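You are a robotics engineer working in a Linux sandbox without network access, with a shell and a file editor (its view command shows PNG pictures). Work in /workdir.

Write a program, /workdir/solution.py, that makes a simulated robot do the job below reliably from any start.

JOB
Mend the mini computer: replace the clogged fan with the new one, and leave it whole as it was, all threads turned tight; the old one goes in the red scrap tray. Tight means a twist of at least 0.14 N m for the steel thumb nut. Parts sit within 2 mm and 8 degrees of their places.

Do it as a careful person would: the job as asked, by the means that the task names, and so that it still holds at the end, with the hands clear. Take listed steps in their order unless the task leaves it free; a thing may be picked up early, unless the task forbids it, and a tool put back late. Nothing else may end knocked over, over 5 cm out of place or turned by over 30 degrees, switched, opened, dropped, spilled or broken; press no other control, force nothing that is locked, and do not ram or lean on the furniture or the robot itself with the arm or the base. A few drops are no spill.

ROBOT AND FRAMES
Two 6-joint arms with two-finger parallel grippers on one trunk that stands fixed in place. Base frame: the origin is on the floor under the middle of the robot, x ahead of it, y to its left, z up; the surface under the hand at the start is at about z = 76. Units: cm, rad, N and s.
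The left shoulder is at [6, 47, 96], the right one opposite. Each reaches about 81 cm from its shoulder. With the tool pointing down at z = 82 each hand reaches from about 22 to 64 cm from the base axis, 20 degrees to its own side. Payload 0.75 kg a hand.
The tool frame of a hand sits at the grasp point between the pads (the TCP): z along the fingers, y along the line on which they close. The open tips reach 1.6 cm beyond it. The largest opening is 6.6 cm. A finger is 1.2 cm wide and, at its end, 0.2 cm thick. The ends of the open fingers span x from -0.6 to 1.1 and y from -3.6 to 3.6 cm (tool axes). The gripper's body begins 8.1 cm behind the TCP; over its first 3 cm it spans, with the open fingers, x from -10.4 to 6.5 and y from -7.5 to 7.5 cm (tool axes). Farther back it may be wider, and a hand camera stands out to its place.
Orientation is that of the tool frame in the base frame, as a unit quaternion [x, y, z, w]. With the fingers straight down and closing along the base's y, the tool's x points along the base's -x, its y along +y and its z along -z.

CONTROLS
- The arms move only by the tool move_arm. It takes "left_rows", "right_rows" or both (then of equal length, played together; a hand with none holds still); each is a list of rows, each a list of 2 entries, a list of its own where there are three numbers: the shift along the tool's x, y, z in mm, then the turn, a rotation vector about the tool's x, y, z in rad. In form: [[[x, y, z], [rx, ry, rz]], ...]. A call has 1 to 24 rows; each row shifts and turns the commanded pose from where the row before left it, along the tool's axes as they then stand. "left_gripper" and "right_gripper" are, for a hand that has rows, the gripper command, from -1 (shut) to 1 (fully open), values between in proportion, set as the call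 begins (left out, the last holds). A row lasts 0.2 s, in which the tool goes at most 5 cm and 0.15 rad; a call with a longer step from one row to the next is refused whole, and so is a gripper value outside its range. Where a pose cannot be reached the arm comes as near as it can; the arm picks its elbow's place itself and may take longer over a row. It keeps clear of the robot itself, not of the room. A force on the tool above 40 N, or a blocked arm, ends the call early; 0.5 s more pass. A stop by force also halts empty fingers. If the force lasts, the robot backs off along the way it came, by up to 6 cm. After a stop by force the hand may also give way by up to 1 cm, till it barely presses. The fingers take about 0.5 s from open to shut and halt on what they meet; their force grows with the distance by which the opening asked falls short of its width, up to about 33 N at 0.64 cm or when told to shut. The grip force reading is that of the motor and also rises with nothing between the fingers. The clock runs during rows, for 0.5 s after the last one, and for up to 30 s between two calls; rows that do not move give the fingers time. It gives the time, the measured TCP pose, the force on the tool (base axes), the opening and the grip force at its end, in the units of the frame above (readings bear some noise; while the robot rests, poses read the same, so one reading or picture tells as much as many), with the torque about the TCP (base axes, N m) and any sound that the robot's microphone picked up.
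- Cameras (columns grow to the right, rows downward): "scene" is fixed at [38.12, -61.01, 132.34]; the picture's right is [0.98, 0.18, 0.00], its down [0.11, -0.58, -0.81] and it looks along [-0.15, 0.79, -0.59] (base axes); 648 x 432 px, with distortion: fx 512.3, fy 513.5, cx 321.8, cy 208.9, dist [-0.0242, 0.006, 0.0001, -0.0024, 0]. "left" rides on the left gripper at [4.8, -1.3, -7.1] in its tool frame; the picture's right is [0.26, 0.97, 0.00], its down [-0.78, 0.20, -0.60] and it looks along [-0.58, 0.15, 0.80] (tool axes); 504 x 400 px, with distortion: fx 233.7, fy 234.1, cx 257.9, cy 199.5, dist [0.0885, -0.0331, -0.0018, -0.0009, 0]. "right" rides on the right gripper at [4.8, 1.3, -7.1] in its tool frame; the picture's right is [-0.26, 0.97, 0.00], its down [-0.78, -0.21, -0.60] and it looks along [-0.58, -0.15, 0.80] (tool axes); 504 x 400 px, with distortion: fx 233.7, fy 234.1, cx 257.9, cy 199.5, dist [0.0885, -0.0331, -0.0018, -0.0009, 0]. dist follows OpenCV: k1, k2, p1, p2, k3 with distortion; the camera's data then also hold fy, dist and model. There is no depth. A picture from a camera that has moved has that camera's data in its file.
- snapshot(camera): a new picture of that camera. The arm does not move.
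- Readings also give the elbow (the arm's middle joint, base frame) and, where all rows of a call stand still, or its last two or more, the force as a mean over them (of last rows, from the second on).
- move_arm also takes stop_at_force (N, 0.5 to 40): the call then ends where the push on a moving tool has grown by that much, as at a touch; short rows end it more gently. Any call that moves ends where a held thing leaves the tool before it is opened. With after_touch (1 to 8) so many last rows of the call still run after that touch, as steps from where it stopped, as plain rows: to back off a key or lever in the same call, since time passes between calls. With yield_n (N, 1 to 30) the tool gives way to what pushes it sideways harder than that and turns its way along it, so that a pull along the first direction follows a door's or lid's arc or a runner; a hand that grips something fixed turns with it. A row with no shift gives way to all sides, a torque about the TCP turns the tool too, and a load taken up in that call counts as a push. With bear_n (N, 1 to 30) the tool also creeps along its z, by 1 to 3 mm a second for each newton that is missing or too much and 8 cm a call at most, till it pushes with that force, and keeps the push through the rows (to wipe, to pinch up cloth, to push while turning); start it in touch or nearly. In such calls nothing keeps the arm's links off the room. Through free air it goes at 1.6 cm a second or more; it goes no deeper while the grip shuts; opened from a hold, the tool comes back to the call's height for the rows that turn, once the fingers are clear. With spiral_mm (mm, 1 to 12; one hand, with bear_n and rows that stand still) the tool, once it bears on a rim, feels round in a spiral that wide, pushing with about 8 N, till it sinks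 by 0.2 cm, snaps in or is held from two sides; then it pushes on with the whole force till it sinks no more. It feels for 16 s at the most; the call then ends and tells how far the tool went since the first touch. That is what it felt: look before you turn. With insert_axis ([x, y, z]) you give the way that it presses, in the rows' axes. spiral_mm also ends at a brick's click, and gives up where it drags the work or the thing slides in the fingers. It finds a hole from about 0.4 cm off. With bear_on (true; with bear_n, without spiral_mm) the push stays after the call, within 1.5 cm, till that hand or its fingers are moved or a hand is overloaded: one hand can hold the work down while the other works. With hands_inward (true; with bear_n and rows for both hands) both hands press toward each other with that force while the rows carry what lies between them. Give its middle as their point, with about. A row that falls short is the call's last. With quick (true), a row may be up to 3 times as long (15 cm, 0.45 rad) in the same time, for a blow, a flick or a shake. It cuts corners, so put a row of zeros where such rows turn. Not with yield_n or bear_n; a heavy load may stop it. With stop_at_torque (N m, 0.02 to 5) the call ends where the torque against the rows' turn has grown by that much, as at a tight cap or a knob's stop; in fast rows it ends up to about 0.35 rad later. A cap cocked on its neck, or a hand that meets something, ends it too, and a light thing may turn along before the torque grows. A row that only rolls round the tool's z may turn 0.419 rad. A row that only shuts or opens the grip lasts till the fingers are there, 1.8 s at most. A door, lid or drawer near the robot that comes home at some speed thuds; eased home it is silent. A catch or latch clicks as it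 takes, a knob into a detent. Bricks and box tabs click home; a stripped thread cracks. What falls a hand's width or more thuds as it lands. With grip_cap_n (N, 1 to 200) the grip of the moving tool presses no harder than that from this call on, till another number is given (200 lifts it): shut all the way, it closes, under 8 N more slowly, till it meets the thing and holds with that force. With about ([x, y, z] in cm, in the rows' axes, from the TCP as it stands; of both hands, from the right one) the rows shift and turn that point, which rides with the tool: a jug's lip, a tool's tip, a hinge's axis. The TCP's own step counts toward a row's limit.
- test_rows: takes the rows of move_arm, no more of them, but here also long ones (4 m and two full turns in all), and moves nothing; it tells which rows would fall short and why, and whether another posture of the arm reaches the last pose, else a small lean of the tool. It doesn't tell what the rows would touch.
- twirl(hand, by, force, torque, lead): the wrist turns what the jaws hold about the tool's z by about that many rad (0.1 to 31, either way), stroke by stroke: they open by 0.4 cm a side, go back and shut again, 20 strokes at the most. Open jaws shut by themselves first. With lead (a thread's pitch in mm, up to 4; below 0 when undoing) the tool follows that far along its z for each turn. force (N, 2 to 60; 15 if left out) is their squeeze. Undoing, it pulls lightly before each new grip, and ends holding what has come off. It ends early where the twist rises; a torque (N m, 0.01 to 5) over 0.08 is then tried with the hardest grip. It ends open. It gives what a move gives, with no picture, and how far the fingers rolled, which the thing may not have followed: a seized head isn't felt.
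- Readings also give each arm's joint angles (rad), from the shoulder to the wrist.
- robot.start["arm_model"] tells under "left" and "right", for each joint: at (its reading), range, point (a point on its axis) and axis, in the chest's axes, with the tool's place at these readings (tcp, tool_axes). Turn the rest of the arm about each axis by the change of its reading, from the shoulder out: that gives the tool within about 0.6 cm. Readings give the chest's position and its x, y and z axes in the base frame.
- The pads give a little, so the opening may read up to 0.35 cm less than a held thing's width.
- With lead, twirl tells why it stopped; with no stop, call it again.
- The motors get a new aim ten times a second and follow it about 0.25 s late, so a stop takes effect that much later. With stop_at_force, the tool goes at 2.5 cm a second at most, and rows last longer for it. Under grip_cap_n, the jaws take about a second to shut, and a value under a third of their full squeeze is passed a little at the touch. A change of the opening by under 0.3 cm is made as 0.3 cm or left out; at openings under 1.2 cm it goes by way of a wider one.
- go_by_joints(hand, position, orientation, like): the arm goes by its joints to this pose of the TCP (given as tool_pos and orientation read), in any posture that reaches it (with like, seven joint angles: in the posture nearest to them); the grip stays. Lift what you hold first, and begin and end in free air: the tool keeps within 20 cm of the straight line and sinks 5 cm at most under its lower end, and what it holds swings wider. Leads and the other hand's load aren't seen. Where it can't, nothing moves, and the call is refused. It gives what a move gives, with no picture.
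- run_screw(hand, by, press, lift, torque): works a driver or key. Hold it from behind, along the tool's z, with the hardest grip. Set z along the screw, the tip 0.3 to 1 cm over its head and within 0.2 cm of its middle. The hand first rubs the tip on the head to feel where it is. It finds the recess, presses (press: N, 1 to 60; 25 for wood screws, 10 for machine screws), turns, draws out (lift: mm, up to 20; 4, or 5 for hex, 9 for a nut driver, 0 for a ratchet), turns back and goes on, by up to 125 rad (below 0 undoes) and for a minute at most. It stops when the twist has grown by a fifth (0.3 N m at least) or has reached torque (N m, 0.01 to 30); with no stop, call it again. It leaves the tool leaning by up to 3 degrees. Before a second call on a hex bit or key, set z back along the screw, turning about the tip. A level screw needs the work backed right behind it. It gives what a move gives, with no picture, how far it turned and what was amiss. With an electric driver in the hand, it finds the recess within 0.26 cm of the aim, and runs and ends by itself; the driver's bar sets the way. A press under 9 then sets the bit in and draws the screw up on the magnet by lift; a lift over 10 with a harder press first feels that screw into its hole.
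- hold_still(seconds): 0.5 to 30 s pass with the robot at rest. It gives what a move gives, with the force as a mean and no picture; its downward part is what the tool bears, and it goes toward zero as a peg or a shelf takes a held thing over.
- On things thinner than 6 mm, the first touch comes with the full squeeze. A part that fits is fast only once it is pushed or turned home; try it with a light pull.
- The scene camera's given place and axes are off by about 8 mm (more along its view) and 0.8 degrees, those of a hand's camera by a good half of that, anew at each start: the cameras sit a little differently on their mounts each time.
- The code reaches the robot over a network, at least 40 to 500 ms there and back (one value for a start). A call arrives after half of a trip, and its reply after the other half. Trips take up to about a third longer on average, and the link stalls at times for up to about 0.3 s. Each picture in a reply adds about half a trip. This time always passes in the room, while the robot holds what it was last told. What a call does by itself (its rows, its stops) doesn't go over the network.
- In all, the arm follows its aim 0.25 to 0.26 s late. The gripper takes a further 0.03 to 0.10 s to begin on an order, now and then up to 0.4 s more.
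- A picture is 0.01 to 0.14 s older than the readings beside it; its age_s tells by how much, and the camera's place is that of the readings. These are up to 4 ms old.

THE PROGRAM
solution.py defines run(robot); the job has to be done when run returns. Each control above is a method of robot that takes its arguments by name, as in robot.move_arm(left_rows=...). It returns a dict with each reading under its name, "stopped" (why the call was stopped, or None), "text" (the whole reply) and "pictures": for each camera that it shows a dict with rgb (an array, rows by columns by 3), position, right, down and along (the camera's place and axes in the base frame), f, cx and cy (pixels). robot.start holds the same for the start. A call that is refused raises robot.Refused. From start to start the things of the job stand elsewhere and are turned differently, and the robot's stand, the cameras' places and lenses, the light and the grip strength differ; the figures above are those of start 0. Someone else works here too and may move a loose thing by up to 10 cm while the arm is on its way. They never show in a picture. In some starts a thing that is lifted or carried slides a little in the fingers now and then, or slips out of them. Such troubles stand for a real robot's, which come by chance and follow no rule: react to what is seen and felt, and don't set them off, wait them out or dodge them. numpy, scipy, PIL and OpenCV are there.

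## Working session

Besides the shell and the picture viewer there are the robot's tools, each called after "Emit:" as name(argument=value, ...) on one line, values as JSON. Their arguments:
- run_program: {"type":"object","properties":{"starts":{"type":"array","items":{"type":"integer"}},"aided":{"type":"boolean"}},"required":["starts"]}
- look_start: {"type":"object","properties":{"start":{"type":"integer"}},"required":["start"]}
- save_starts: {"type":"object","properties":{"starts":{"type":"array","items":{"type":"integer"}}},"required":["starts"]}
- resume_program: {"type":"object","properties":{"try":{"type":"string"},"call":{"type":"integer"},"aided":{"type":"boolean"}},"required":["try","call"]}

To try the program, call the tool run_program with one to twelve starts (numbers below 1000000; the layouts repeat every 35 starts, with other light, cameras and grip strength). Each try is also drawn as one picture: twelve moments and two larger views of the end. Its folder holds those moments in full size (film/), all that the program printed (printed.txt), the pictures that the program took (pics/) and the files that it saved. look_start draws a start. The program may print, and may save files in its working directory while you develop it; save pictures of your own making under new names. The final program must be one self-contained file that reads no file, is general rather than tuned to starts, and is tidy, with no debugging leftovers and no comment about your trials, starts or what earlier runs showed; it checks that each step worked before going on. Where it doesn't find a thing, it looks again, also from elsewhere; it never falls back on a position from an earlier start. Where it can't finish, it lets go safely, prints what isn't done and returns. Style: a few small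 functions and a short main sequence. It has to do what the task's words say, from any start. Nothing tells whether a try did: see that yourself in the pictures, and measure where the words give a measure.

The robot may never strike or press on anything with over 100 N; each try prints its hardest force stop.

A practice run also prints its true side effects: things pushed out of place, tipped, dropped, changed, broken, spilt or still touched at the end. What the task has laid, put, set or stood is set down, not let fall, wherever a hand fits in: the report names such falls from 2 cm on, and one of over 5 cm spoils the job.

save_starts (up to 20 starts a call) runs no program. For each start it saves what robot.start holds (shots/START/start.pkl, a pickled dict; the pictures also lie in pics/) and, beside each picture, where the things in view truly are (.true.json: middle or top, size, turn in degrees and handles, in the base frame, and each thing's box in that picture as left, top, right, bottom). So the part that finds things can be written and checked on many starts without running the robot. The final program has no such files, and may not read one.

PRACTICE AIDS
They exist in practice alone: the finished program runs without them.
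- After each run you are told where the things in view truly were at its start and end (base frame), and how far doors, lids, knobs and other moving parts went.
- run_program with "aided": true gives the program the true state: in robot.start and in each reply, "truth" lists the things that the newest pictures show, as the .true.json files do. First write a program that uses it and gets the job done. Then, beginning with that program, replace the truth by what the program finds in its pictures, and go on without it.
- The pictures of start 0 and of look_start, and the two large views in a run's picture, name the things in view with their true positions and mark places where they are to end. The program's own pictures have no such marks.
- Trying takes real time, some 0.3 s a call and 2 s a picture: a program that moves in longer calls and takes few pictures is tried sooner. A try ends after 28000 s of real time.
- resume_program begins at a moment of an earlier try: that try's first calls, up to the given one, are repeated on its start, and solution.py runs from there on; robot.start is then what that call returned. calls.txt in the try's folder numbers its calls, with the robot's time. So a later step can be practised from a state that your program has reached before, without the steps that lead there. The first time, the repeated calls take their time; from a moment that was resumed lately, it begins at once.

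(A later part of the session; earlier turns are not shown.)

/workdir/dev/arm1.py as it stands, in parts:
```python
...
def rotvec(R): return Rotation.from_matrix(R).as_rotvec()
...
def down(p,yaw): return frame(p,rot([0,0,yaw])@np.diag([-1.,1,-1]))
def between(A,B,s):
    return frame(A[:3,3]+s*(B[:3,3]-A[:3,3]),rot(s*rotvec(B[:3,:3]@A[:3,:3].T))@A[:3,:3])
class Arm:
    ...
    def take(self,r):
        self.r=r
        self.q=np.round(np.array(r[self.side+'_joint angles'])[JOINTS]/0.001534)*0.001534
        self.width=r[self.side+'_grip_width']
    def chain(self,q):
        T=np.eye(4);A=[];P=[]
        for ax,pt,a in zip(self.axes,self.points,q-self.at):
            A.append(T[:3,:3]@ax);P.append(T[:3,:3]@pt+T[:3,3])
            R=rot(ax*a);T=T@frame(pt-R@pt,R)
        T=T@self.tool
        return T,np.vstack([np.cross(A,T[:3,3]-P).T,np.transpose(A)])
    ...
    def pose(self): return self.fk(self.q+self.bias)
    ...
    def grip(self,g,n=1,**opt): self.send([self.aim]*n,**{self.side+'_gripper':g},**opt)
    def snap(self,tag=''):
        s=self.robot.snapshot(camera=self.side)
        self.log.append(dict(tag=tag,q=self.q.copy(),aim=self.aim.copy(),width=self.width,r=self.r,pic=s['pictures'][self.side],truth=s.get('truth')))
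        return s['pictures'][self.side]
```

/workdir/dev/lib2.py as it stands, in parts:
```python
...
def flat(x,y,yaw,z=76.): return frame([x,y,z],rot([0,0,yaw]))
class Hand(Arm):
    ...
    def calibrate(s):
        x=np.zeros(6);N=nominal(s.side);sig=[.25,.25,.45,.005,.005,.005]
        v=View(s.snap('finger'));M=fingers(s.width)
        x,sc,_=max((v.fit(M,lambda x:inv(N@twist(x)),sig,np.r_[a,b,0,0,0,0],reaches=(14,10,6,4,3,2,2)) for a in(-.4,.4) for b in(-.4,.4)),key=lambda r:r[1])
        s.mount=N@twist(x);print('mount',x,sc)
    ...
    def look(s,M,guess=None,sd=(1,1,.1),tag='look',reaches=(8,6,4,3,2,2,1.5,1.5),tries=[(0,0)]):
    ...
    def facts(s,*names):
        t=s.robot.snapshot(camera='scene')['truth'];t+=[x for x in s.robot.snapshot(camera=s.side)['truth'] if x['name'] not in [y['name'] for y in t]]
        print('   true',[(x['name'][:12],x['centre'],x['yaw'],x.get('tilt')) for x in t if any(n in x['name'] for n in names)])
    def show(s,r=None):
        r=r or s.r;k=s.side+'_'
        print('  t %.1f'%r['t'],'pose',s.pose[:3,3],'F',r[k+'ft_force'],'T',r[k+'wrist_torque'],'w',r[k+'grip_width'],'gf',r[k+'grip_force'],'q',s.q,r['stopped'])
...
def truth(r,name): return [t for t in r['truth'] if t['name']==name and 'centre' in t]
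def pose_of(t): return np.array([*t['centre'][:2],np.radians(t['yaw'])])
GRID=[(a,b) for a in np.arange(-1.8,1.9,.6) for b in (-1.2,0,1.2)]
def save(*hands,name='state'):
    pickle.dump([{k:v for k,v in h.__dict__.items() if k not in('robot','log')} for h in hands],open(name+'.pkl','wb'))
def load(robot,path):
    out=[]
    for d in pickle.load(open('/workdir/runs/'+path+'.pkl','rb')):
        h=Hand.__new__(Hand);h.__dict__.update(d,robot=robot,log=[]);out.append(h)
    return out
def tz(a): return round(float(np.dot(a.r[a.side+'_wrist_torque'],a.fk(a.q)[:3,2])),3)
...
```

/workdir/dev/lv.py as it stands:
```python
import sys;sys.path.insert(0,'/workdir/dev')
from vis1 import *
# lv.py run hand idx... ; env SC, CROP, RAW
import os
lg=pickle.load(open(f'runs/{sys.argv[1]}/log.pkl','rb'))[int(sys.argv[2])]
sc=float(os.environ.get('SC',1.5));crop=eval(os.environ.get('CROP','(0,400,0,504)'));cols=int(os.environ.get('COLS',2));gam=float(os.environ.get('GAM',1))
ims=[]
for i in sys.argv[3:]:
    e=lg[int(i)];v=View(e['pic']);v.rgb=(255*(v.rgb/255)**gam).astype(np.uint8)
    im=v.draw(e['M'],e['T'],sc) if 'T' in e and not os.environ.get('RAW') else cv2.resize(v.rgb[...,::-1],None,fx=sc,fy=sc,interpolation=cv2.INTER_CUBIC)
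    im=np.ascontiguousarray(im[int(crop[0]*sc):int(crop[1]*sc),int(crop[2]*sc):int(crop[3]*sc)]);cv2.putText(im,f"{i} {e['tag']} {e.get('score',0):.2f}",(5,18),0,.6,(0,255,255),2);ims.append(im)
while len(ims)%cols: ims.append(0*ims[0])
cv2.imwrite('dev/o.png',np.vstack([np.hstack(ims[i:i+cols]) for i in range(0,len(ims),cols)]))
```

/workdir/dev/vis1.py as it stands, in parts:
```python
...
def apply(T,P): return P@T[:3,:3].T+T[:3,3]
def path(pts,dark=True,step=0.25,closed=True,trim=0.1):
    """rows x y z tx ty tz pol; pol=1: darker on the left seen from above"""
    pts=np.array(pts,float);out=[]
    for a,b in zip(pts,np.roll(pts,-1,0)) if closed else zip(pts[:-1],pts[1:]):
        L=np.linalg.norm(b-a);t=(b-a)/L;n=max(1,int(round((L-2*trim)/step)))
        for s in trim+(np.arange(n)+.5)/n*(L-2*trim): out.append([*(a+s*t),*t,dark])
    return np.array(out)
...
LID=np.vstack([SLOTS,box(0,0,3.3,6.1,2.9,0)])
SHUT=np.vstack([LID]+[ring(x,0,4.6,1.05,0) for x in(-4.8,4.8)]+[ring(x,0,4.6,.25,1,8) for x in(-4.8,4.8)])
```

```bash
cd /workdir; cat > dev/lib3.py <<'E'
from lib2 import *
KP=np.array([100,230,250,60,60,14.])
class H3(Hand):
    def __init__(s,robot,side):
        super().__init__(robot,side)
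        s.slack=np.array([[0,3],[-5,15],[1,8],[0,3],[-3,4],[0,4]])/1000.
        s.scov=np.array([np.diag([a,b])**2 for a,b in[(2,1),(8,4),(4,2),(2,1),(3,1.5),(2,1)]])/1e6
    def send(s,aims,**opt):
        rows=[];A=s.fk(s.aim)
        for a in aims:
            B=s.fk(a);D=inv(A)@B;w=rotvec(D[:3,:3])
            pure=np.linalg.norm(D[:3,3])<1e-6 and np.linalg.norm(w[:2])<1e-6
            n=int(max(np.linalg.norm(D[:3,3])/4.5,np.linalg.norm(w)/0.14))+1
            C=A
            for i in range(n):
                N=between(A,B,(i+1)/n);D=inv(C)@N;C=N
                rows.append([(D[:3,3]*10).tolist(),rotvec(D[:3,:3]).tolist()])
            A=B
        s.aim=aims[-1].copy()
        for i in range(0,len(rows),24):
            if s.call(rows[i:i+24],**opt): break
    def call(s,rows,**opt):
        s.take(s.robot.move_arm(**{s.side+'_rows':rows},**opt))
        odd=[l for l in s.r['text'].split('\n') if not l.startswith(('t:','left','right','chest','stops so','truth'))]
        if odd: print('   !!',odd)
        if s.r['stopped']: s.aim=s.q.copy();s.scov[:,0,0]+=.004**2
        return s.r['stopped']
    def go(s,T,step=2.0,rest=2,**opt):
        A=s.pose
        n=int(max(np.linalg.norm(T[:3,3]-A[:3,3])/step,np.linalg.norm(rotvec(T[:3,:3]@A[:3,:3].T))/0.13))+1
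        q=s.q+s.bias;held=s.q.copy();lag=s.aim-s.q;way=np.zeros(6);aims=[]
        for i in range(n):
            q=s.ik(between(A,T,(i+1)/n),q)
            d=q-s.bias-held;mv=np.abs(d)>0.0009
            way[mv]=np.sign(d[mv]);held[mv]+=d[mv]
            lag=np.where(way!=0,s.slack[:,0]+way*s.slack[:,1],lag)
            aims.append(held+lag)
        q0=s.q.copy();edge=aims[-1]
        s.send(aims+[edge]*rest+[held+s.slack[:,0]],**opt)
        if s.r['stopped']: return
        s.scov[:,0,0]+=(.0003+.01*np.abs(s.q-q0)[:3].max())**2;s.scov[:,1,1]+=(.0001+.003*np.abs(s.q-q0)[:3].max())**2
        for j in np.flatnonzero(way*(s.q-q0)>.002):
            h=np.array([1,way[j]]);K=s.scov[j]@h/(h@s.scov[j]@h+.002**2)
            s.slack[j]+=K*(edge[j]-s.q[j]-h@s.slack[j]);s.scov[j]-=np.outer(K,h@s.scov[j])
        s.moves=getattr(s,'moves',[])+[(q-s.bias-q0,edge-s.q,s.q+s.bias-q,s.pose[:3,3]-T[:3,3],s.slack.copy(),way)]
    def press(s,f,n=2):
        s.send([s.q+s.slack[:,0]+s.chain(s.q)[1].T@[0,0,-f,0,0,0]/100/KP]*n)
    def roll(s,by,rest=1,rate=.41,**opt):
        n=int(abs(by)/rate)+1
        s.aim=s.aim+[0,0,0,0,0,by]
        rows=[[[0,0,0],[0,0,-by/n]]]*n+[[[0,0,0],[0,0,0]]]*rest
        for i in range(0,len(rows),24):
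            if s.call(rows[i:i+24],**opt): break
    def shift(s,dz,**k):
        T=s.pose;T[2,3]+=dz;s.go(T,**k)
    def open(s,w): s.grip(float(np.clip(w/3.3-1,-1,1)),1)
E
cat > solution.py <<'E'
import sys
sys.path.insert(0,'/workdir/dev')
from lib3 import *
def run(robot):
    c=pose_of(truth(robot.start,'mini computer case')[0])
    L=H3(robot,'left');R=H3(robot,'right')
    try:
        L.calibrate()
        R.go(down([32,-25,100],0))
        a=L
        a.go(down([c[0],c[1],92],0))
        a.look(SHUT,c,(1.5,1.5,.1),tries=GRID,reaches=(12,8,6,4,3,2,2,1.5))
        for z,yaw in((88,0),(86,0),(86,-1)):
            a.go(down([*a.thing[:2],z],yaw));a.look(SHUT,sd=(.02,.02,.002),tries=GRID[1::3])
        for end,spot in((1,(37,15)),(-1,(38,20))):
            yaw=a.thing[2]+.4 if end>0 else a.thing[2]+np.pi-.4
            def nut(z): return down(apply(flat(*a.thing),np.array([4.8*end,0,z])),yaw)
            a.open(3.3)
            for z in(9,7):
                a.go(nut(z));a.look(LID,sd=(.1,.1,.02))
            a.go(nut(5.3));a.look(LID,sd=(.02,.02,.002));a.go(nut(5.3))
            for i in range(8):
                a.roll(-2.8-a.q[5],left_gripper=0.)
                a.grip(-1,1);a.press(4);a.roll(5.6);print(i,'z %.2f'%a.pose[2,3],a.r['left_ft_force'],tz(a),a.width)
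                a.press(0,1)
                if i<7:a.open(3.3)
            a.facts('nut','case');a.snap('off');z=a.pose[2,3]
            a.shift(2.,step=.7);a.snap('up');a.facts('nut','case')
            a.roll(.8-a.q[5]);a.snap('up')
            a.go(down([*spot,83],0));a.snap('carry')
            a.go(down([*spot,z-3.8+.1],0),step=1);a.snap('put');a.facts('nut');a.open(3.3);a.snap('put');a.shift(6);a.snap('put');a.facts('nut')
            a.go(down([*a.thing[:2],87],0));a.open(6.6);a.look(LID,sd=(.3,.3,.1),tries=GRID[1::3])
        a.go(down([*a.thing[:2],86],a.thing[2]+np.pi));a.look(LID,sd=(.02,.02,.002))
        save(L,R)
    finally:
        pickle.dump([L.log,R.log],open('log.pkl','wb'));pickle.dump(L.moves,open('moves.pkl','wb'))
E
```

```text
(no output)
```

Emit:
run_program(starts=[0], aided=true)

```text
start 0: the program ran to its end; ended at 309 s after 170 calls; force stops 0; side effects: none; picture: runs/012_start0/film.png
truly, at the start (base frame, cm): mini computer case middle [44.2, 10.8, 78.1], turned -102.0 degrees; vented lid middle [44.2, 10.8, 78.9], turned -102.0 degrees; new fan middle [34.3, 5.3, 76.5], turned 152.0 degrees; steel thumb nut middle [45.2, 15.5, 80.0], turned -102.0 degrees; steel thumb nut middle [43.2, 6.2, 80.0], turned -102.0 degrees; clogged fan middle [44.2, 10.8, 77.9], turned -102.0 degrees; red scrap tray top [39.0, -14.7, 76.4], turned -72.0 degrees; red scrap tray middle [39.0, -14.7, 77.1], turned -72.0 degrees; empty white reel middle [53.5, -9.5, 77.2], turned -70.0 degrees; kitchen scale tare button middle [62.4, -2.5, 77.9], slid to -0.0 (shut 0.0, open 0.2); mug middle [63.0, -17.0, 80.7], turned -120.0 degrees; top desk drawer middle [48.5, -1.9, 61.8], slid to 0.0 (shut 0.0, open 36.0);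 soldering iron middle [66.1, 34.4, 79.9], turned -90.0 degrees; kitchen scale middle [71.0, 3.0, 76.9], turned -90.0 degrees
truly, at the end (base frame, cm): mini computer case middle [43.6, 10.3, 78.1], turned -94.0 degrees; vented lid middle [43.7, 10.4, 79.0], turned -94.0 degrees; new fan middle [34.3, 5.3, 76.5], turned 152.0 degrees; steel thumb nut middle [36.6, 21.1, 76.6], turned -177.0 degrees; steel thumb nut middle [36.7, 16.1, 76.6], turned 175.0 degrees; clogged fan middle [43.6, 10.3, 77.9], turned -94.0 degrees; red scrap tray top [39.0, -14.7, 76.4], turned -72.0 degrees; empty white reel middle [53.5, -9.5, 77.2], turned -70.0 degrees; kitchen scale tare button middle [62.4, -2.5, 77.9], slid to -0.0 (shut 0.0, open 0.2); red scrap tray middle [39.0, -14.7, 77.1], turned -72.0 degrees; top desk drawer middle [48.5, -1.9, 61.8], slid to 0.0 (shut 0.0, open 36.0); kitchen scale middle [71.0, 3.0, 76.9], turned -90.0 degrees; soldering iron middle [66.1, 34.4, 79.9], turned -90.0 degrees; mug middle [63.0, -17.0, 80.7], turned -120.0 degrees; soldering iron rest middle [66.0, 36.0, 78.3], turned -90.0 degrees; soldering iron lead middle [77.3, 21.6, 76.6]
truly, parts that move: kitchen scale tare button slides from 0 (shut) to 2 (open) mm: -0 at the start, -0 to -0 on the way, -0 at the end; top desk drawer slides from 0 (shut) to 360 (open) mm: 0 at the start, 0 to 0 on the way, 0 at the end
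ok look score 0.82 bias [ -7.   9. -16.  79. -44.  53.] thing [44.79  9.7  -1.81] rel [4.81 0.11 7.06]
 look look score 0.82 bias [ -6.   5. -11.  79. -47.  56.] thing [44.77  9.72 -1.81] rel [4.81 0.03 5.45]
0 z 81.40 [-0.2, 0.8, 7.7] 0.001 1.93
1 z 81.45 [-5.5, 5.3, 4.5] 0.08 1.93
2 z 81.26 [0.5, -2.0, 7.8] 0.04 1.93
3 z 81.13 [0.7, 0.5, 7.7] 0.064 1.93
4 z 81.09 [-2.2, 2.4, 5.7] -0.003 1.93
5 z 81.09 [3.6, -5.1, 9.8] 0.027 1.89
6 z 81.18 [-1.6, 2.0, 4.9] 0.023 1.89
7 z 81.10 [4.9, -4.9, 6.5] 0.086 1.93
   true [('mini compute', [43.6, 10.5, 78.1], -97.0, 0), ('steel thumb ', [44.2, 15.3, 80.0], -97.0, 0), ('steel thumb ', [43.1, 5.8, 80.5], -66.0, 1)]
   true [('mini compute', [43.6, 10.6, 78.1], -97.0, 0), ('steel thumb ', [44.2, 15.3, 80.0], -97.0, 0), ('steel thumb ', [42.9, 5.9, 81.4], -67.0, 0)]
   true [('steel thumb ', [44.2, 15.3, 80.0], -97.0, 0), ('steel thumb ', [36.6, 16.2, 77.0], 178.0, 1)]
   true [('steel thumb ', [44.2, 15.3, 80.0], -97.0, 0), ('steel thumb ', [36.7, 16.1, 76.6], 175.0, 0)]
 look look score 0.56 bias [ -9.   4. -11.  77. -46.  57.] thing [44.73  9.52 -1.72] rel [-0.36  0.06 10.61]
 look look score 0.67 bias [-11.   6. -17.  75. -47.  66.] thing [44.73  9.49 -1.71] rel [-4.86  0.54  9.02]
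 look look score 0.85 bias [-12.   8. -22.  76. -45.  65.] thing [44.59  9.53 -1.7 ] rel [-4.72  0.15  6.96]
 look look score 0.82 bias [-13.  10. -23.  76. -43.  66.] thing [44.59  9.53 -1.7 ] rel [-4.74 -0.04  5.41]
0 z 81.40 [-0.8, 2.0, 3.3] 0.025 1.93
1 z 81.52 [2.6, -1.9, 1.8] 0.02 1.93
2 z 81.59 [-1.9, 2.8, 0.9] 0.04 1.93
3 z 81.63 [1.8, -2.7, 4.2] 0.066 1.93
4 z 81.79 [-0.9, 1.5, 1.9] 0.036 1.93
5 z 81.83 [-2.9, 1.9, 0.8] 0.006 1.89
6 z 81.90 [-1.1, 2.4, 0.6] -0.007 1.89
7 z 81.81 [3.6, -2.5, 4.1] 0.046 1.93
   true [('mini compute', [43.6, 10.3, 78.1], -94.0, 0), ('steel thumb ', [44.0, 15.1, 80.5], -51.0, 1), ('steel thumb ', [36.7, 16.1, 76.6], 175.0, 0)]
   true [('mini compute', [43.6, 10.3, 78.1], -94.0, 0), ('steel thumb ', [43.9, 15.1, 82.5], -51.0, 1), ('steel thumb ', [36.7, 16.1, 76.6], 175.0, 0)]
   true [('steel thumb ', [36.6, 21.1, 76.8], -177.0, 0), ('steel thumb ', [36.7, 16.1, 76.6], 175.0, 0)]
   true [('steel thumb ', [36.6, 21.1, 76.6], -177.0, 0), ('steel thumb ', [36.7, 16.1, 76.6], 175.0, 0)]
 look look score 0.91 bias [-15.  11. -22.  77. -42.  64.] thing [44.56  9.46 -1.65] rel [-0.33  0.15 10.78]
 look look score 0.87 bias [-16.   1.  -6.  77. -44.  79.] thing [44.51  9.71 -1.63] rel [-0.15 -0.19  9.66]
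```

```bash
cd /workdir; tail -2 runs/012_start0/calls.txt; python -c "
import pickle
L,R=pickle.load(open('runs/012_start0/log.pkl','rb'));print([(i,e['tag']) for i,e in enumerate(L)])"; RAW=1 SC=2.5 COLS=3 GAM=0.7 CROP="(60,280,160,380)" python dev/lv.py 012_start0 0 7 8 9 11 12 14 20 21 26
```

```text
169 307.9 s move_arm
170 308.3 s snapshot
[(0, 'finger'), (1, 'look'), (2, 'look'), (3, 'look'), (4, 'look'), (5, 'look'), (6, 'look'), (7, 'look'), (8, 'off'), (9, 'up'), (10, 'up'), (11, 'carry'), (12, 'put'), (13, 'put'), (14, 'put'), (15, 'look'), (16, 'look'), (17, 'look'), (18, 'look'), (19, 'off'), (20, 'up'), (21, 'up'), (22, 'carry'), (23, 'put'), (24, 'put'), (25, 'put'), (26, 'look'), (27, 'look')]
```

View /workdir/dev/o.png

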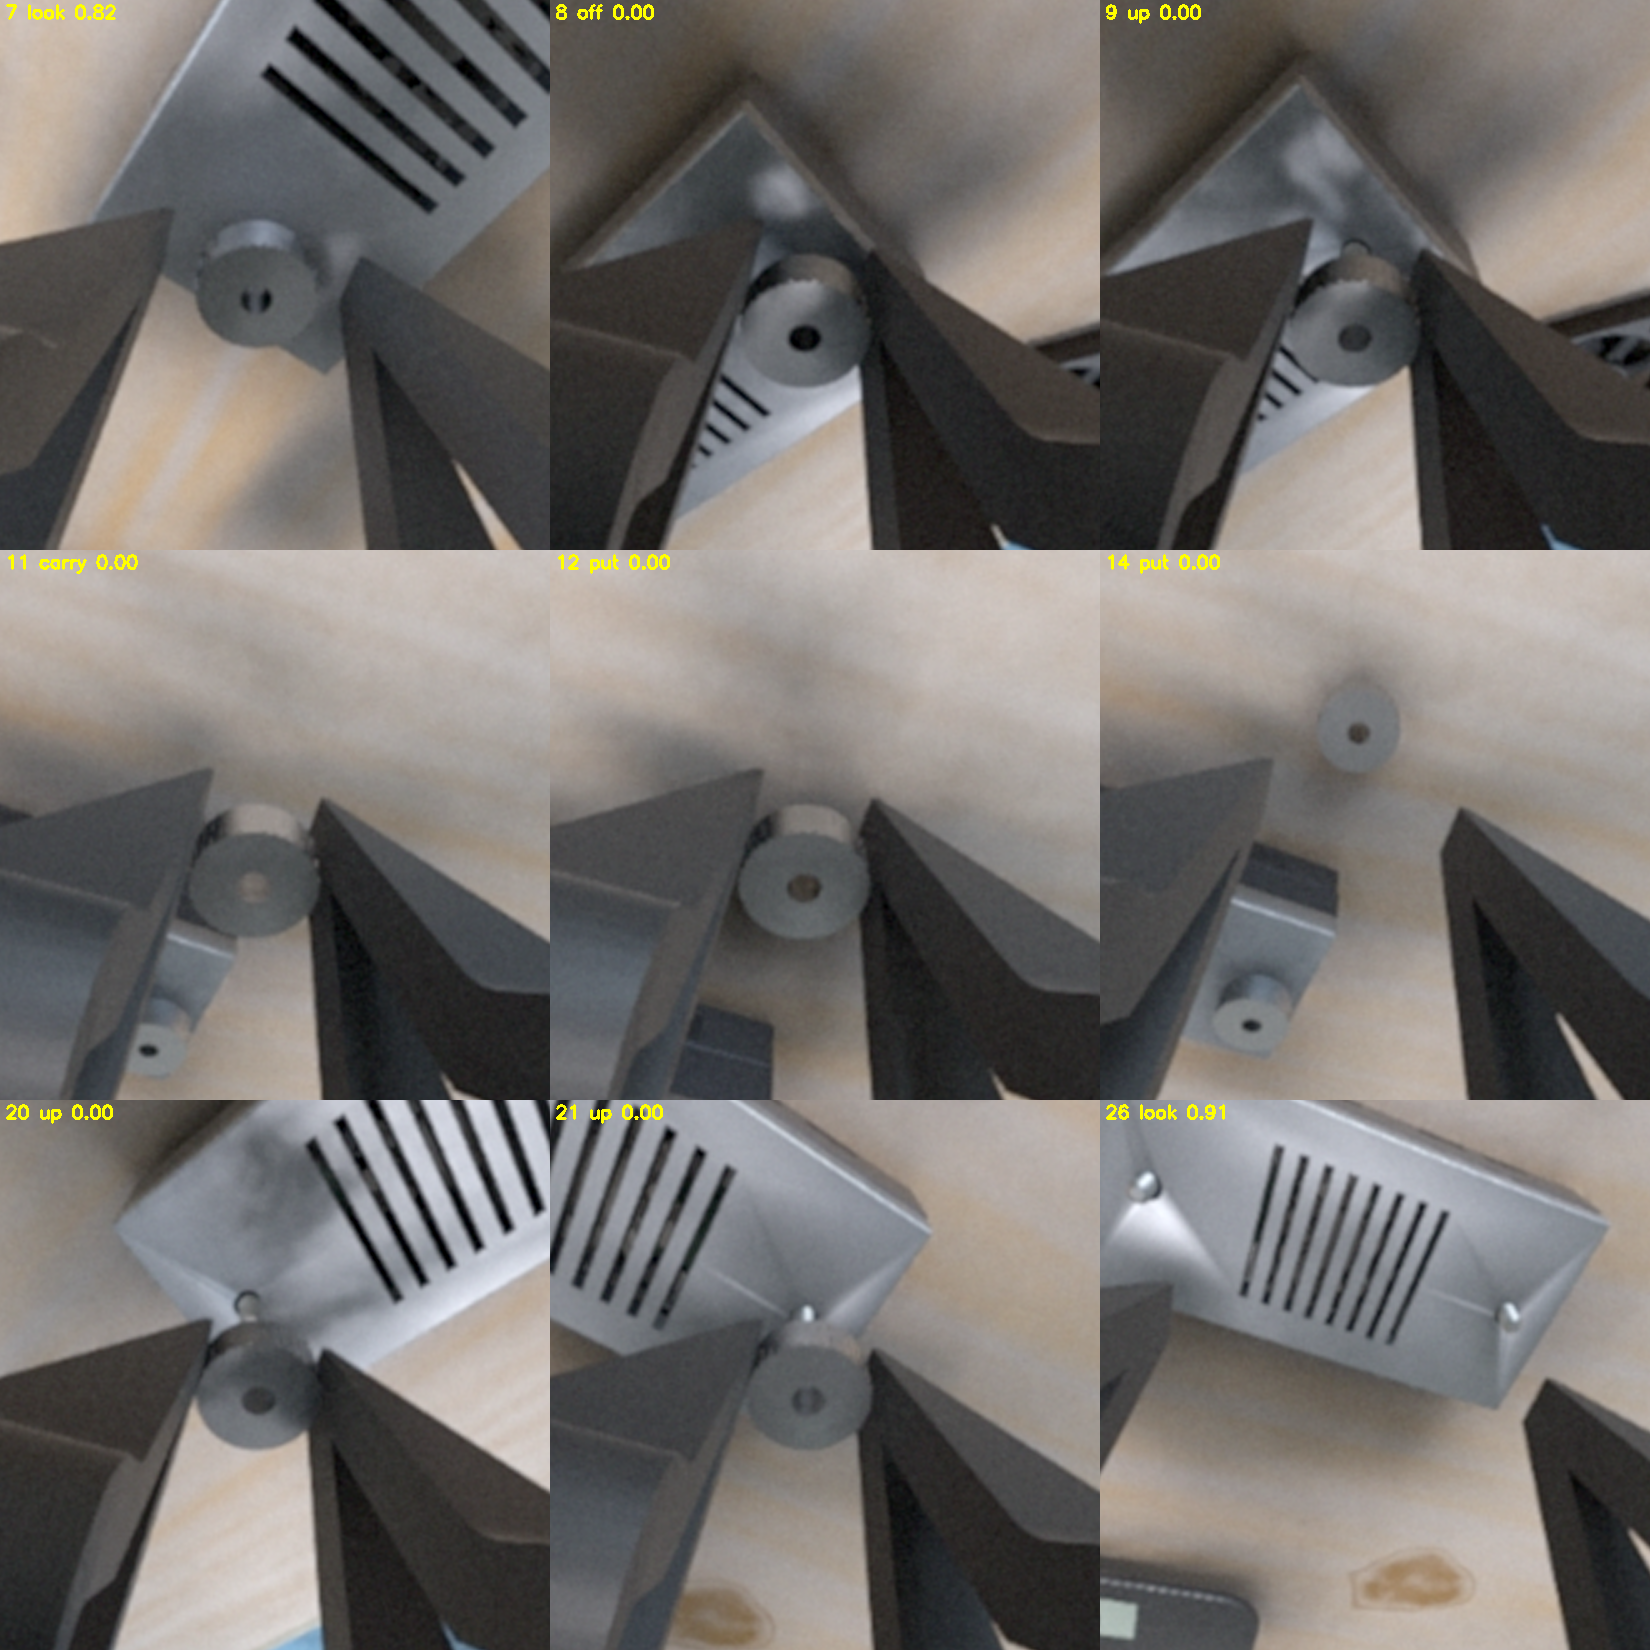

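```bash
cd /workdir; sed -i 's/h=Hand.__new__(Hand)/h=cls.__new__(cls)/; s/def load(robot,path):/def load(robot,path,cls=Hand):/' dev/lib2.py; cat > solution.py <<'E'
import sys
sys.path.insert(0,'/workdir/dev')
from lib3 import *
def run(robot):
    L,R=load(robot,'012_start0/state',H3);a=L
    try:
        def lid(z): return down(apply(flat(*a.thing),np.array([-.38,0,z])),a.thing[2]+np.pi)
        for z in(7,5.6,5.6):
            a.go(lid(z));a.look(LID,sd=(.02,.02,.002))
        a.go(lid(4.4));a.look(LID,sd=(.02,.02,.002));a.show()
        a.grip(-1,1);a.show();a.snap('held');a.facts('lid','case')
        a.shift(1,step=.5);a.show();a.snap('held');a.facts('lid','case')
        a.shift(2,step=.7);a.show();a.snap('held');a.facts('lid','case')
        T=a.pose;T[:2,3]=48,25;a.go(T);a.snap('held');a.facts('lid','case')
        T[2,3]=78.2;a.go(T,step=1);a.snap('held');a.facts('lid','case');a.show()
        a.open(6.6);a.shift(7);a.snap('free');a.facts('lid','case')
        for z,y in((90,0),(86,np.pi),(83,np.pi),(83,np.pi/2),(82,np.pi/4)):
            a.go(down([*a.thing[:2],z],a.thing[2]+y if y else 0));a.snap('open')
        a.facts('fan','case')
        save(L,R)
    finally:
        pickle.dump([L.log,R.log],open('log.pkl','wb'))
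E
```

```text
(no output)
```

Emit:
resume_program(try="012_start0", call=170, aided=true)

```text
start 0: the program ran to its end; ended at 368 s after 45 calls; force stops 0; side effects: none; picture: runs/013_start0/film.png
truly, at the start (base frame, cm): mini computer case middle [44.2, 10.8, 78.1], turned -102.0 degrees; vented lid middle [44.2, 10.8, 78.9], turned -102.0 degrees; new fan middle [34.3, 5.3, 76.5], turned 152.0 degrees; steel thumb nut middle [45.2, 15.5, 80.0], turned -102.0 degrees; steel thumb nut middle [43.2, 6.2, 80.0], turned -102.0 degrees; clogged fan middle [44.2, 10.8, 77.9], turned -102.0 degrees; red scrap tray top [39.0, -14.7, 76.4], turned -72.0 degrees; red scrap tray middle [39.0, -14.7, 77.1], turned -72.0 degrees; empty white reel middle [53.5, -9.5, 77.2], turned -70.0 degrees; kitchen scale tare button middle [62.4, -2.5, 77.9], slid to -0.0 (shut 0.0, open 0.2); mug middle [63.0, -17.0, 80.7], turned -120.0 degrees; top desk drawer middle [48.5, -1.9, 61.8], slid to 0.0 (shut 0.0, open 36.0); soldering iron middle [66.1, 34.4, 79.9], turned -90.0 degrees; kitchen scale middle [71.0, 3.0, 76.9], turned -90.0 degrees
truly, at the end (base frame, cm): mini computer case middle [43.6, 10.5, 78.1], turned -94.0 degrees; vented lid middle [46.8, 25.3, 76.4], turned -94.0 degrees; new fan middle [34.3, 5.3, 76.5], turned 152.0 degrees; steel thumb nut middle [36.6, 21.1, 76.6], turned -177.0 degrees; steel thumb nut middle [36.7, 16.1, 76.6], turned 175.0 degrees; clogged fan middle [43.6, 10.5, 77.9], turned -94.0 degrees; red scrap tray top [39.0, -14.7, 76.4], turned -72.0 degrees; empty white reel middle [53.5, -9.5, 77.2], turned -70.0 degrees; kitchen scale tare button middle [62.4, -2.5, 77.9], slid to -0.0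 (shut 0.0, open 0.2); top desk drawer middle [48.5, -1.9, 61.8], slid to 0.0 (shut 0.0, open 36.0); red scrap tray middle [39.0, -14.7, 77.1], turned -72.0 degrees; kitchen scale middle [71.0, 3.0, 76.9], turned -90.0 degrees; soldering iron middle [66.1, 34.4, 79.9], turned -90.0 degrees; mug middle [63.0, -17.0, 80.7], turned -120.0 degrees; soldering iron rest middle [66.0, 36.0, 78.3], turned -90.0 degrees; soldering iron lead middle [77.3, 21.6, 76.6]
truly, parts that move: kitchen scale tare button slides from 0 (shut) to 2 (open) mm: -0 at the start, -0 to -0 on the way, -0 at the end; top desk drawer slides from 0 (shut) to 360 (open) mm: 0 at the start, 0 to 0 on the way, 0 at the end
 look look score 0.87 bias [-17.   1.  -7.  77. -44.  80.] thing [44.51  9.71 -1.63] rel [-0.42  0.11  6.99]
 look look score 0.84 bias [-16.   3. -10.  78. -43.  79.] thing [44.53  9.69 -1.63] rel [-0.37  0.07  5.57]
 look look score 0.84 bias [-16.   3.  -9.  78. -43.  78.] thing [44.54  9.69 -1.63] rel [-0.48 -0.03  5.52]
 look look score 0.85 bias [-16.   4. -10.  77. -43.  78.] thing [44.54  9.69 -1.64] rel [-0.34  0.05  4.46]
  t 317.9 pose [44.61 10.03 80.46] F [-0.3, 1.1, -0.1] T [0.06, 0.05, -0.01] w 6.61 gf 0.0 q [ 0.78  0.81  1.17 -0.08  1.21  2.19] None
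  t 320.4 pose [44.6  10.04 80.42] F [3.7, -4.4, 1.1] T [0.26, 0.18, -0.03] w 5.74 gf 32.7 q [ 0.78  0.81  1.18 -0.08  1.21  2.19] None
   true [('mini compute', [43.7, 10.3, 78.1], -94.0, 0), ('vented lid', [43.7, 10.4, 79.0], -94.0, 0)]
  t 324.6 pose [44.6  10.08 81.  ] F [7.9, -7.0, -1.7] T [0.15, 0.14, 0.0] w 5.74 gf 33.0 q [ 0.78  0.8   1.17 -0.08  1.22  2.19] None
   true [('mini compute', [43.7, 10.4, 78.1], -94.0, 0), ('vented lid', [43.6, 10.5, 79.5], -94.0, 1)]
  t 328.8 pose [44.6  10.09 82.74] F [7.1, -7.2, -1.6] T [0.11, 0.2, 0.03] w 5.74 gf 33.2 q [ 0.78  0.78  1.15 -0.08  1.26  2.19] None
   true [('mini compute', [43.6, 10.5, 78.1], -94.0, 0), ('vented lid', [43.7, 10.5, 81.2], -94.0, 0)]
   true [('mini compute', [43.6, 10.5, 78.1], -94.0, 0), ('vented lid', [46.8, 25.3, 81.4], -94.0, 0)]
   true [('mini compute', [43.6, 10.5, 78.1], -94.0, 0), ('vented lid', [46.8, 25.3, 76.6], -94.0, 0)]
  t 338.6 pose [47.78 24.93 78.08] F [-1.4, 0.1, -2.4] T [0.06, 0.02, 0.02] w 5.74 gf 33.2 q [ 0.5   0.67  1.55 -0.08  0.99  1.91] None
   true [('mini compute', [43.6, 10.5, 78.1], -94.0, 0), ('vented lid', [46.8, 25.3, 76.4], -94.0, 0)]
   true [('mini compute', [43.6, 10.5, 78.1], -94.0, 0), ('new fan', [34.3, 5.3, 76.5], 152.0, 0), ('clogged fan', [43.6, 10.5, 77.9], -94.0, 0)]
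```

```bash
cd /workdir; RAW=1 SC=1.6 COLS=3 GAM=0.7 CROP="(0,300,90,430)" python dev/lv.py 013_start0 0 3 4 6 8 9 11 12 13 14; tail -1 runs/013_start0/calls.txt
```

```text
215 367.2 s snapshot
```

View /workdir/dev/o.png

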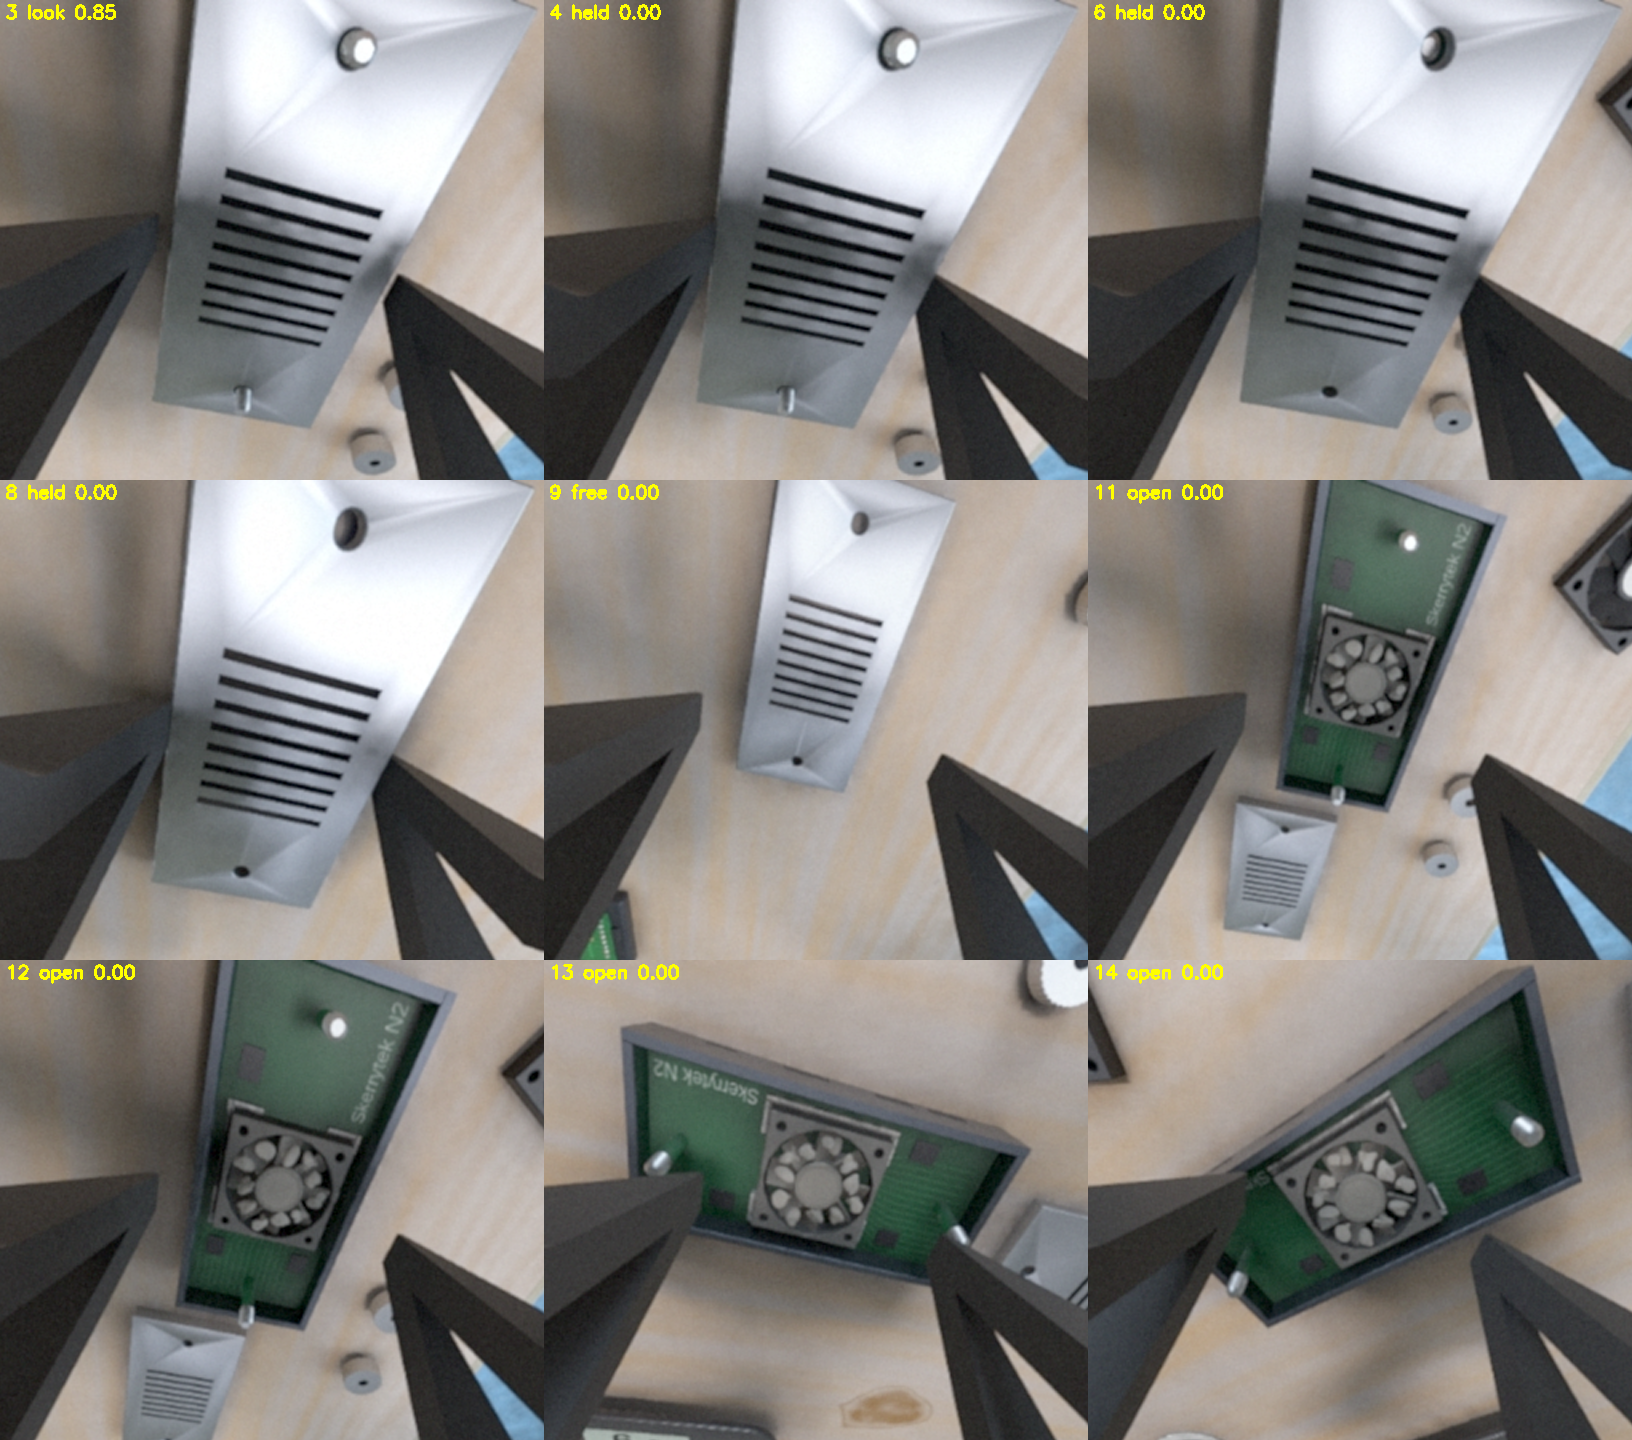

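```bash
cd /workdir; cat > solution.py <<'E'
import sys
sys.path.insert(0,'/workdir/dev')
from lib3 import *
OPEN=np.vstack([box(0,0,2.5,6.1,2.9,0),box(0,0,2.5,5.85,2.65,1)])
def run(robot):
    L,R=load(robot,'013_start0/state',H3);a=L
    try:
        def fan(z): return down(apply(flat(*a.thing),np.array([0,-.38,z])),a.thing[2]+np.pi/2)
        a.open(4.9)
        for z in(8,6,6):
            a.go(fan(z));a.look(OPEN,sd=(.1,.1,.01),tag='open')
        a.go(fan(3.3));a.snap('low');a.show()
        a.grip(-1,1);a.show();a.snap('held');a.facts('fan','case')
        a.shift(1.5,step=.5);a.show();a.snap('held');a.facts('fan','case')
        a.shift(2.5,step=.7);a.show();a.snap('held');a.facts('fan','case')
        T=a.pose;T[:2,3]=52,14;a.go(T);a.snap('held');a.facts('fan','case')
        T[2,3]=78.;a.go(T,step=1);a.snap('held');a.facts('fan','case');a.show()
        a.open(5);a.shift(5);a.snap('free');a.facts('fan','case');a.open(6.6)
        for z,y in((86,np.pi),(83,np.pi),(83,np.pi/2),(82,np.pi/4),(82,-np.pi/2),(82,0)):
            a.go(down([*a.thing[:2],z],a.thing[2]+y));a.look(OPEN,sd=(.1,.1,.01),tag='empty')
        save(L,R,name='state0')
        for z,y in((86,0),(82,0),(80,0),(80,1)):
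            a.go(down([35.2,4.6,z],np.radians(152-180)+y));a.snap('new')
        save(L,R)
    finally:
        pickle.dump([L.log,R.log],open('log.pkl','wb'))
E
```

```text
(no output)
```

Emit:
resume_program(try="013_start0", call=215, aided=true)

```text
start 0: the program ran to its end; ended at 448 s after 55 calls; force stops 0; side effects: none; picture: runs/014_start0/film.png
truly, at the start (base frame, cm): mini computer case middle [44.2, 10.8, 78.1], turned -102.0 degrees; vented lid middle [44.2, 10.8, 78.9], turned -102.0 degrees; new fan middle [34.3, 5.3, 76.5], turned 152.0 degrees; steel thumb nut middle [45.2, 15.5, 80.0], turned -102.0 degrees; steel thumb nut middle [43.2, 6.2, 80.0], turned -102.0 degrees; clogged fan middle [44.2, 10.8, 77.9], turned -102.0 degrees; red scrap tray top [39.0, -14.7, 76.4], turned -72.0 degrees; red scrap tray middle [39.0, -14.7, 77.1], turned -72.0 degrees; empty white reel middle [53.5, -9.5, 77.2], turned -70.0 degrees; kitchen scale tare button middle [62.4, -2.5, 77.9], slid to -0.0 (shut 0.0, open 0.2); mug middle [63.0, -17.0, 80.7], turned -120.0 degrees; top desk drawer middle [48.5, -1.9, 61.8], slid to 0.0 (shut 0.0, open 36.0); soldering iron middle [66.1, 34.4, 79.9], turned -90.0 degrees; kitchen scale middle [71.0, 3.0, 76.9], turned -90.0 degrees
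truly, at the end (base frame, cm): mini computer case middle [48.2, 13.5, 78.4], turned -93.0 degrees; vented lid middle [46.5, 25.3, 76.4], turned -96.0 degrees; new fan middle [34.3, 5.3, 76.5], turned 152.0 degrees; steel thumb nut middle [36.7, 16.1, 76.6], turned 175.0 degrees; clogged fan middle [53.8, 14.0, 78.0], turned -93.0 degrees; red scrap tray top [39.0, -14.7, 76.4], turned -72.0 degrees; red scrap tray middle [39.0, -14.7, 77.1], turned -72.0 degrees; top desk drawer middle [48.5, -1.9, 61.8], slid to 0.0 (shut 0.0, open 36.0); empty white reel middle [53.5, -9.5, 77.2], turned -70.0 degrees; kitchen scale tare button middle [62.4, -2.5, 77.9], slid to -0.0 (shut 0.0, open 0.2); mug middle [63.0, -17.0, 80.7], turned -120.0 degrees; kitchen scale middle [71.0, 3.0, 76.9], turned -90.0 degrees; soldering iron middle [66.1, 34.4, 79.9], turned -90.0 degrees; middle desk drawer middle [48.5, -1.9, 40.3], slid to 0.0 (shut 0.0, open 36.0); soldering iron rest middle [66.0, 36.0, 78.3], turned -90.0 degrees
truly, parts that move: kitchen scale tare button slides from 0 (shut) to 2 (open) mm: -0 at the start, -0 to -0 on the way, -0 at the end; top desk drawer slides from 0 (shut) to 360 (open) mm: 0 at the start, 0 to 0 on the way, 0 at the end; middle desk drawer slides from 0 (shut) to 360 (open) mm: 0 at the start, 0 to 0 on the way, 0 at the end
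ng [44.49  9.75 -1.63] rel [-0.13 -0.3   7.8 ]
 look open score 0.65 bias [-15.   3. -10.  77. -45.  76.] thing [44.48  9.77 -1.63] rel [-0.04 -0.2   6.1 ]
 look open score 0.63 bias [-15.   4. -10.  78. -44.  76.] thing [44.49  9.76 -1.63] rel [-0.11 -0.38  6.05]
  t 379.1 pose [44.28  9.82 79.33] F [3.6, -4.2, -0.3] T [0.1, 0.04, -0.06] w 4.9 gf 0.1 q [ 0.79  0.82  1.19 -0.08  1.18  0.64] None
  t 381.7 pose [44.28  9.82 79.33] F [1.1, -0.8, 0.6] T [-0.04, -0.1, 0.01] w 3.88 gf 32.8 q [ 0.79  0.82  1.19 -0.08  1.18  0.64] None
   true [('mini compute', [43.6, 10.5, 78.1], -94.0, 0), ('new fan', [34.3, 5.3, 76.5], 152.0, 0), ('clogged fan', [43.6, 10.5, 77.9], -94.0, 0)]
  t 385.9 pose [44.15  9.95 80.16] F [7.1, -7.6, -3.6] T [0.18, 0.14, 0.02] w 3.88 gf 33.2 q [ 0.79  0.81  1.18 -0.08  1.21  0.64] None
   true [('mini compute', [43.6, 10.7, 79.0], -94.0, 1), ('new fan', [34.3, 5.3, 76.5], 152.0, 0), ('clogged fan', [43.6, 10.7, 78.7], -94.0, 1)]
  t 390.2 pose [44.11 10.09 82.5 ] F [3.1, -2.9, -2.9] T [0.1, 0.2, 0.04] w 3.88 gf 33.6 q [ 0.79  0.77  1.17 -0.08  1.26  0.64] None
   true [('mini compute', [43.5, 10.8, 81.3], -94.0, 1), ('new fan', [34.3, 5.3, 76.5], 152.0, 0), ('clogged fan', [43.5, 10.8, 81.1], -94.0, 1)]
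   !! ['heard: pop']
   true [('mini compute', [48.3, 13.7, 78.4], -93.0, 3), ('new fan', [34.3, 5.3, 76.5], 152.0, 0), ('clogged fan', [51.4, 14.8, 81.3], -94.0, 1)]
   true [('mini compute', [49.3, 13.6, 79.1], -91.0, 31), ('new fan', [34.3, 5.3, 76.5], 152.0, 0), ('clogged fan', [52.1, 14.8, 78.6], -93.0, 1)]
  t 399.2 pose [52.75 14.12 79.98] F [-6.8, 7.5, 11.5] T [0.09, 0.1, -0.07] w 3.88 gf 33.4 q [ 0.63  0.96  0.9  -0.09  1.31  0.49] None
   true [('mini compute', [48.2, 13.5, 78.4], -93.0, 3), ('new fan', [34.3, 5.3, 76.5], 152.0, 0), ('clogged fan', [53.8, 14.0, 78.0], -93.0, 90)]
 look empty score 0.10 bias [-16.   4. -10.  77. -44.  75.] thing [44.48  9.76 -1.63] rel [-0.02 -0.08  9.93]
 look empty score 0.12 bias [-16.   4. -11.  77. -44.  76.] thing [44.47  9.76 -1.64] rel [-0.06 -0.1   6.54]
 look empty score 0.11 bias [-16.   4. -10.  77. -44.  76.] thing [44.49  9.76 -1.64] rel [ 0.1  -0.13  6.81]
 look empty score 0.12 bias [-16.   4. -11.  78. -44.  76.] thing [44.48  9.78 -1.64] rel [ 0.15 -0.13  5.79]
 look empty score 0.10 bias [-16.   4. -11.  77. -44.  76.] thing [44.47  9.77 -1.64] rel [ 0.18 -0.02  6.02]
 look empty score 0.10 bias [-16.   4. -11.  78. -45.  76.] thing [44.46  9.76 -1.64] rel [ 0.05 -0.12  5.58]
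```

```bash
cd /workdir; RAW=1 SC=2.2 COLS=3 GAM=0.7 CROP="(20,260,140,380)" python dev/lv.py 014_start0 0 2 4 6 9 11 12 13 17 18; tail -1 runs/014_start0/calls.txt
```

```text
270 448.0 s snapshot
```

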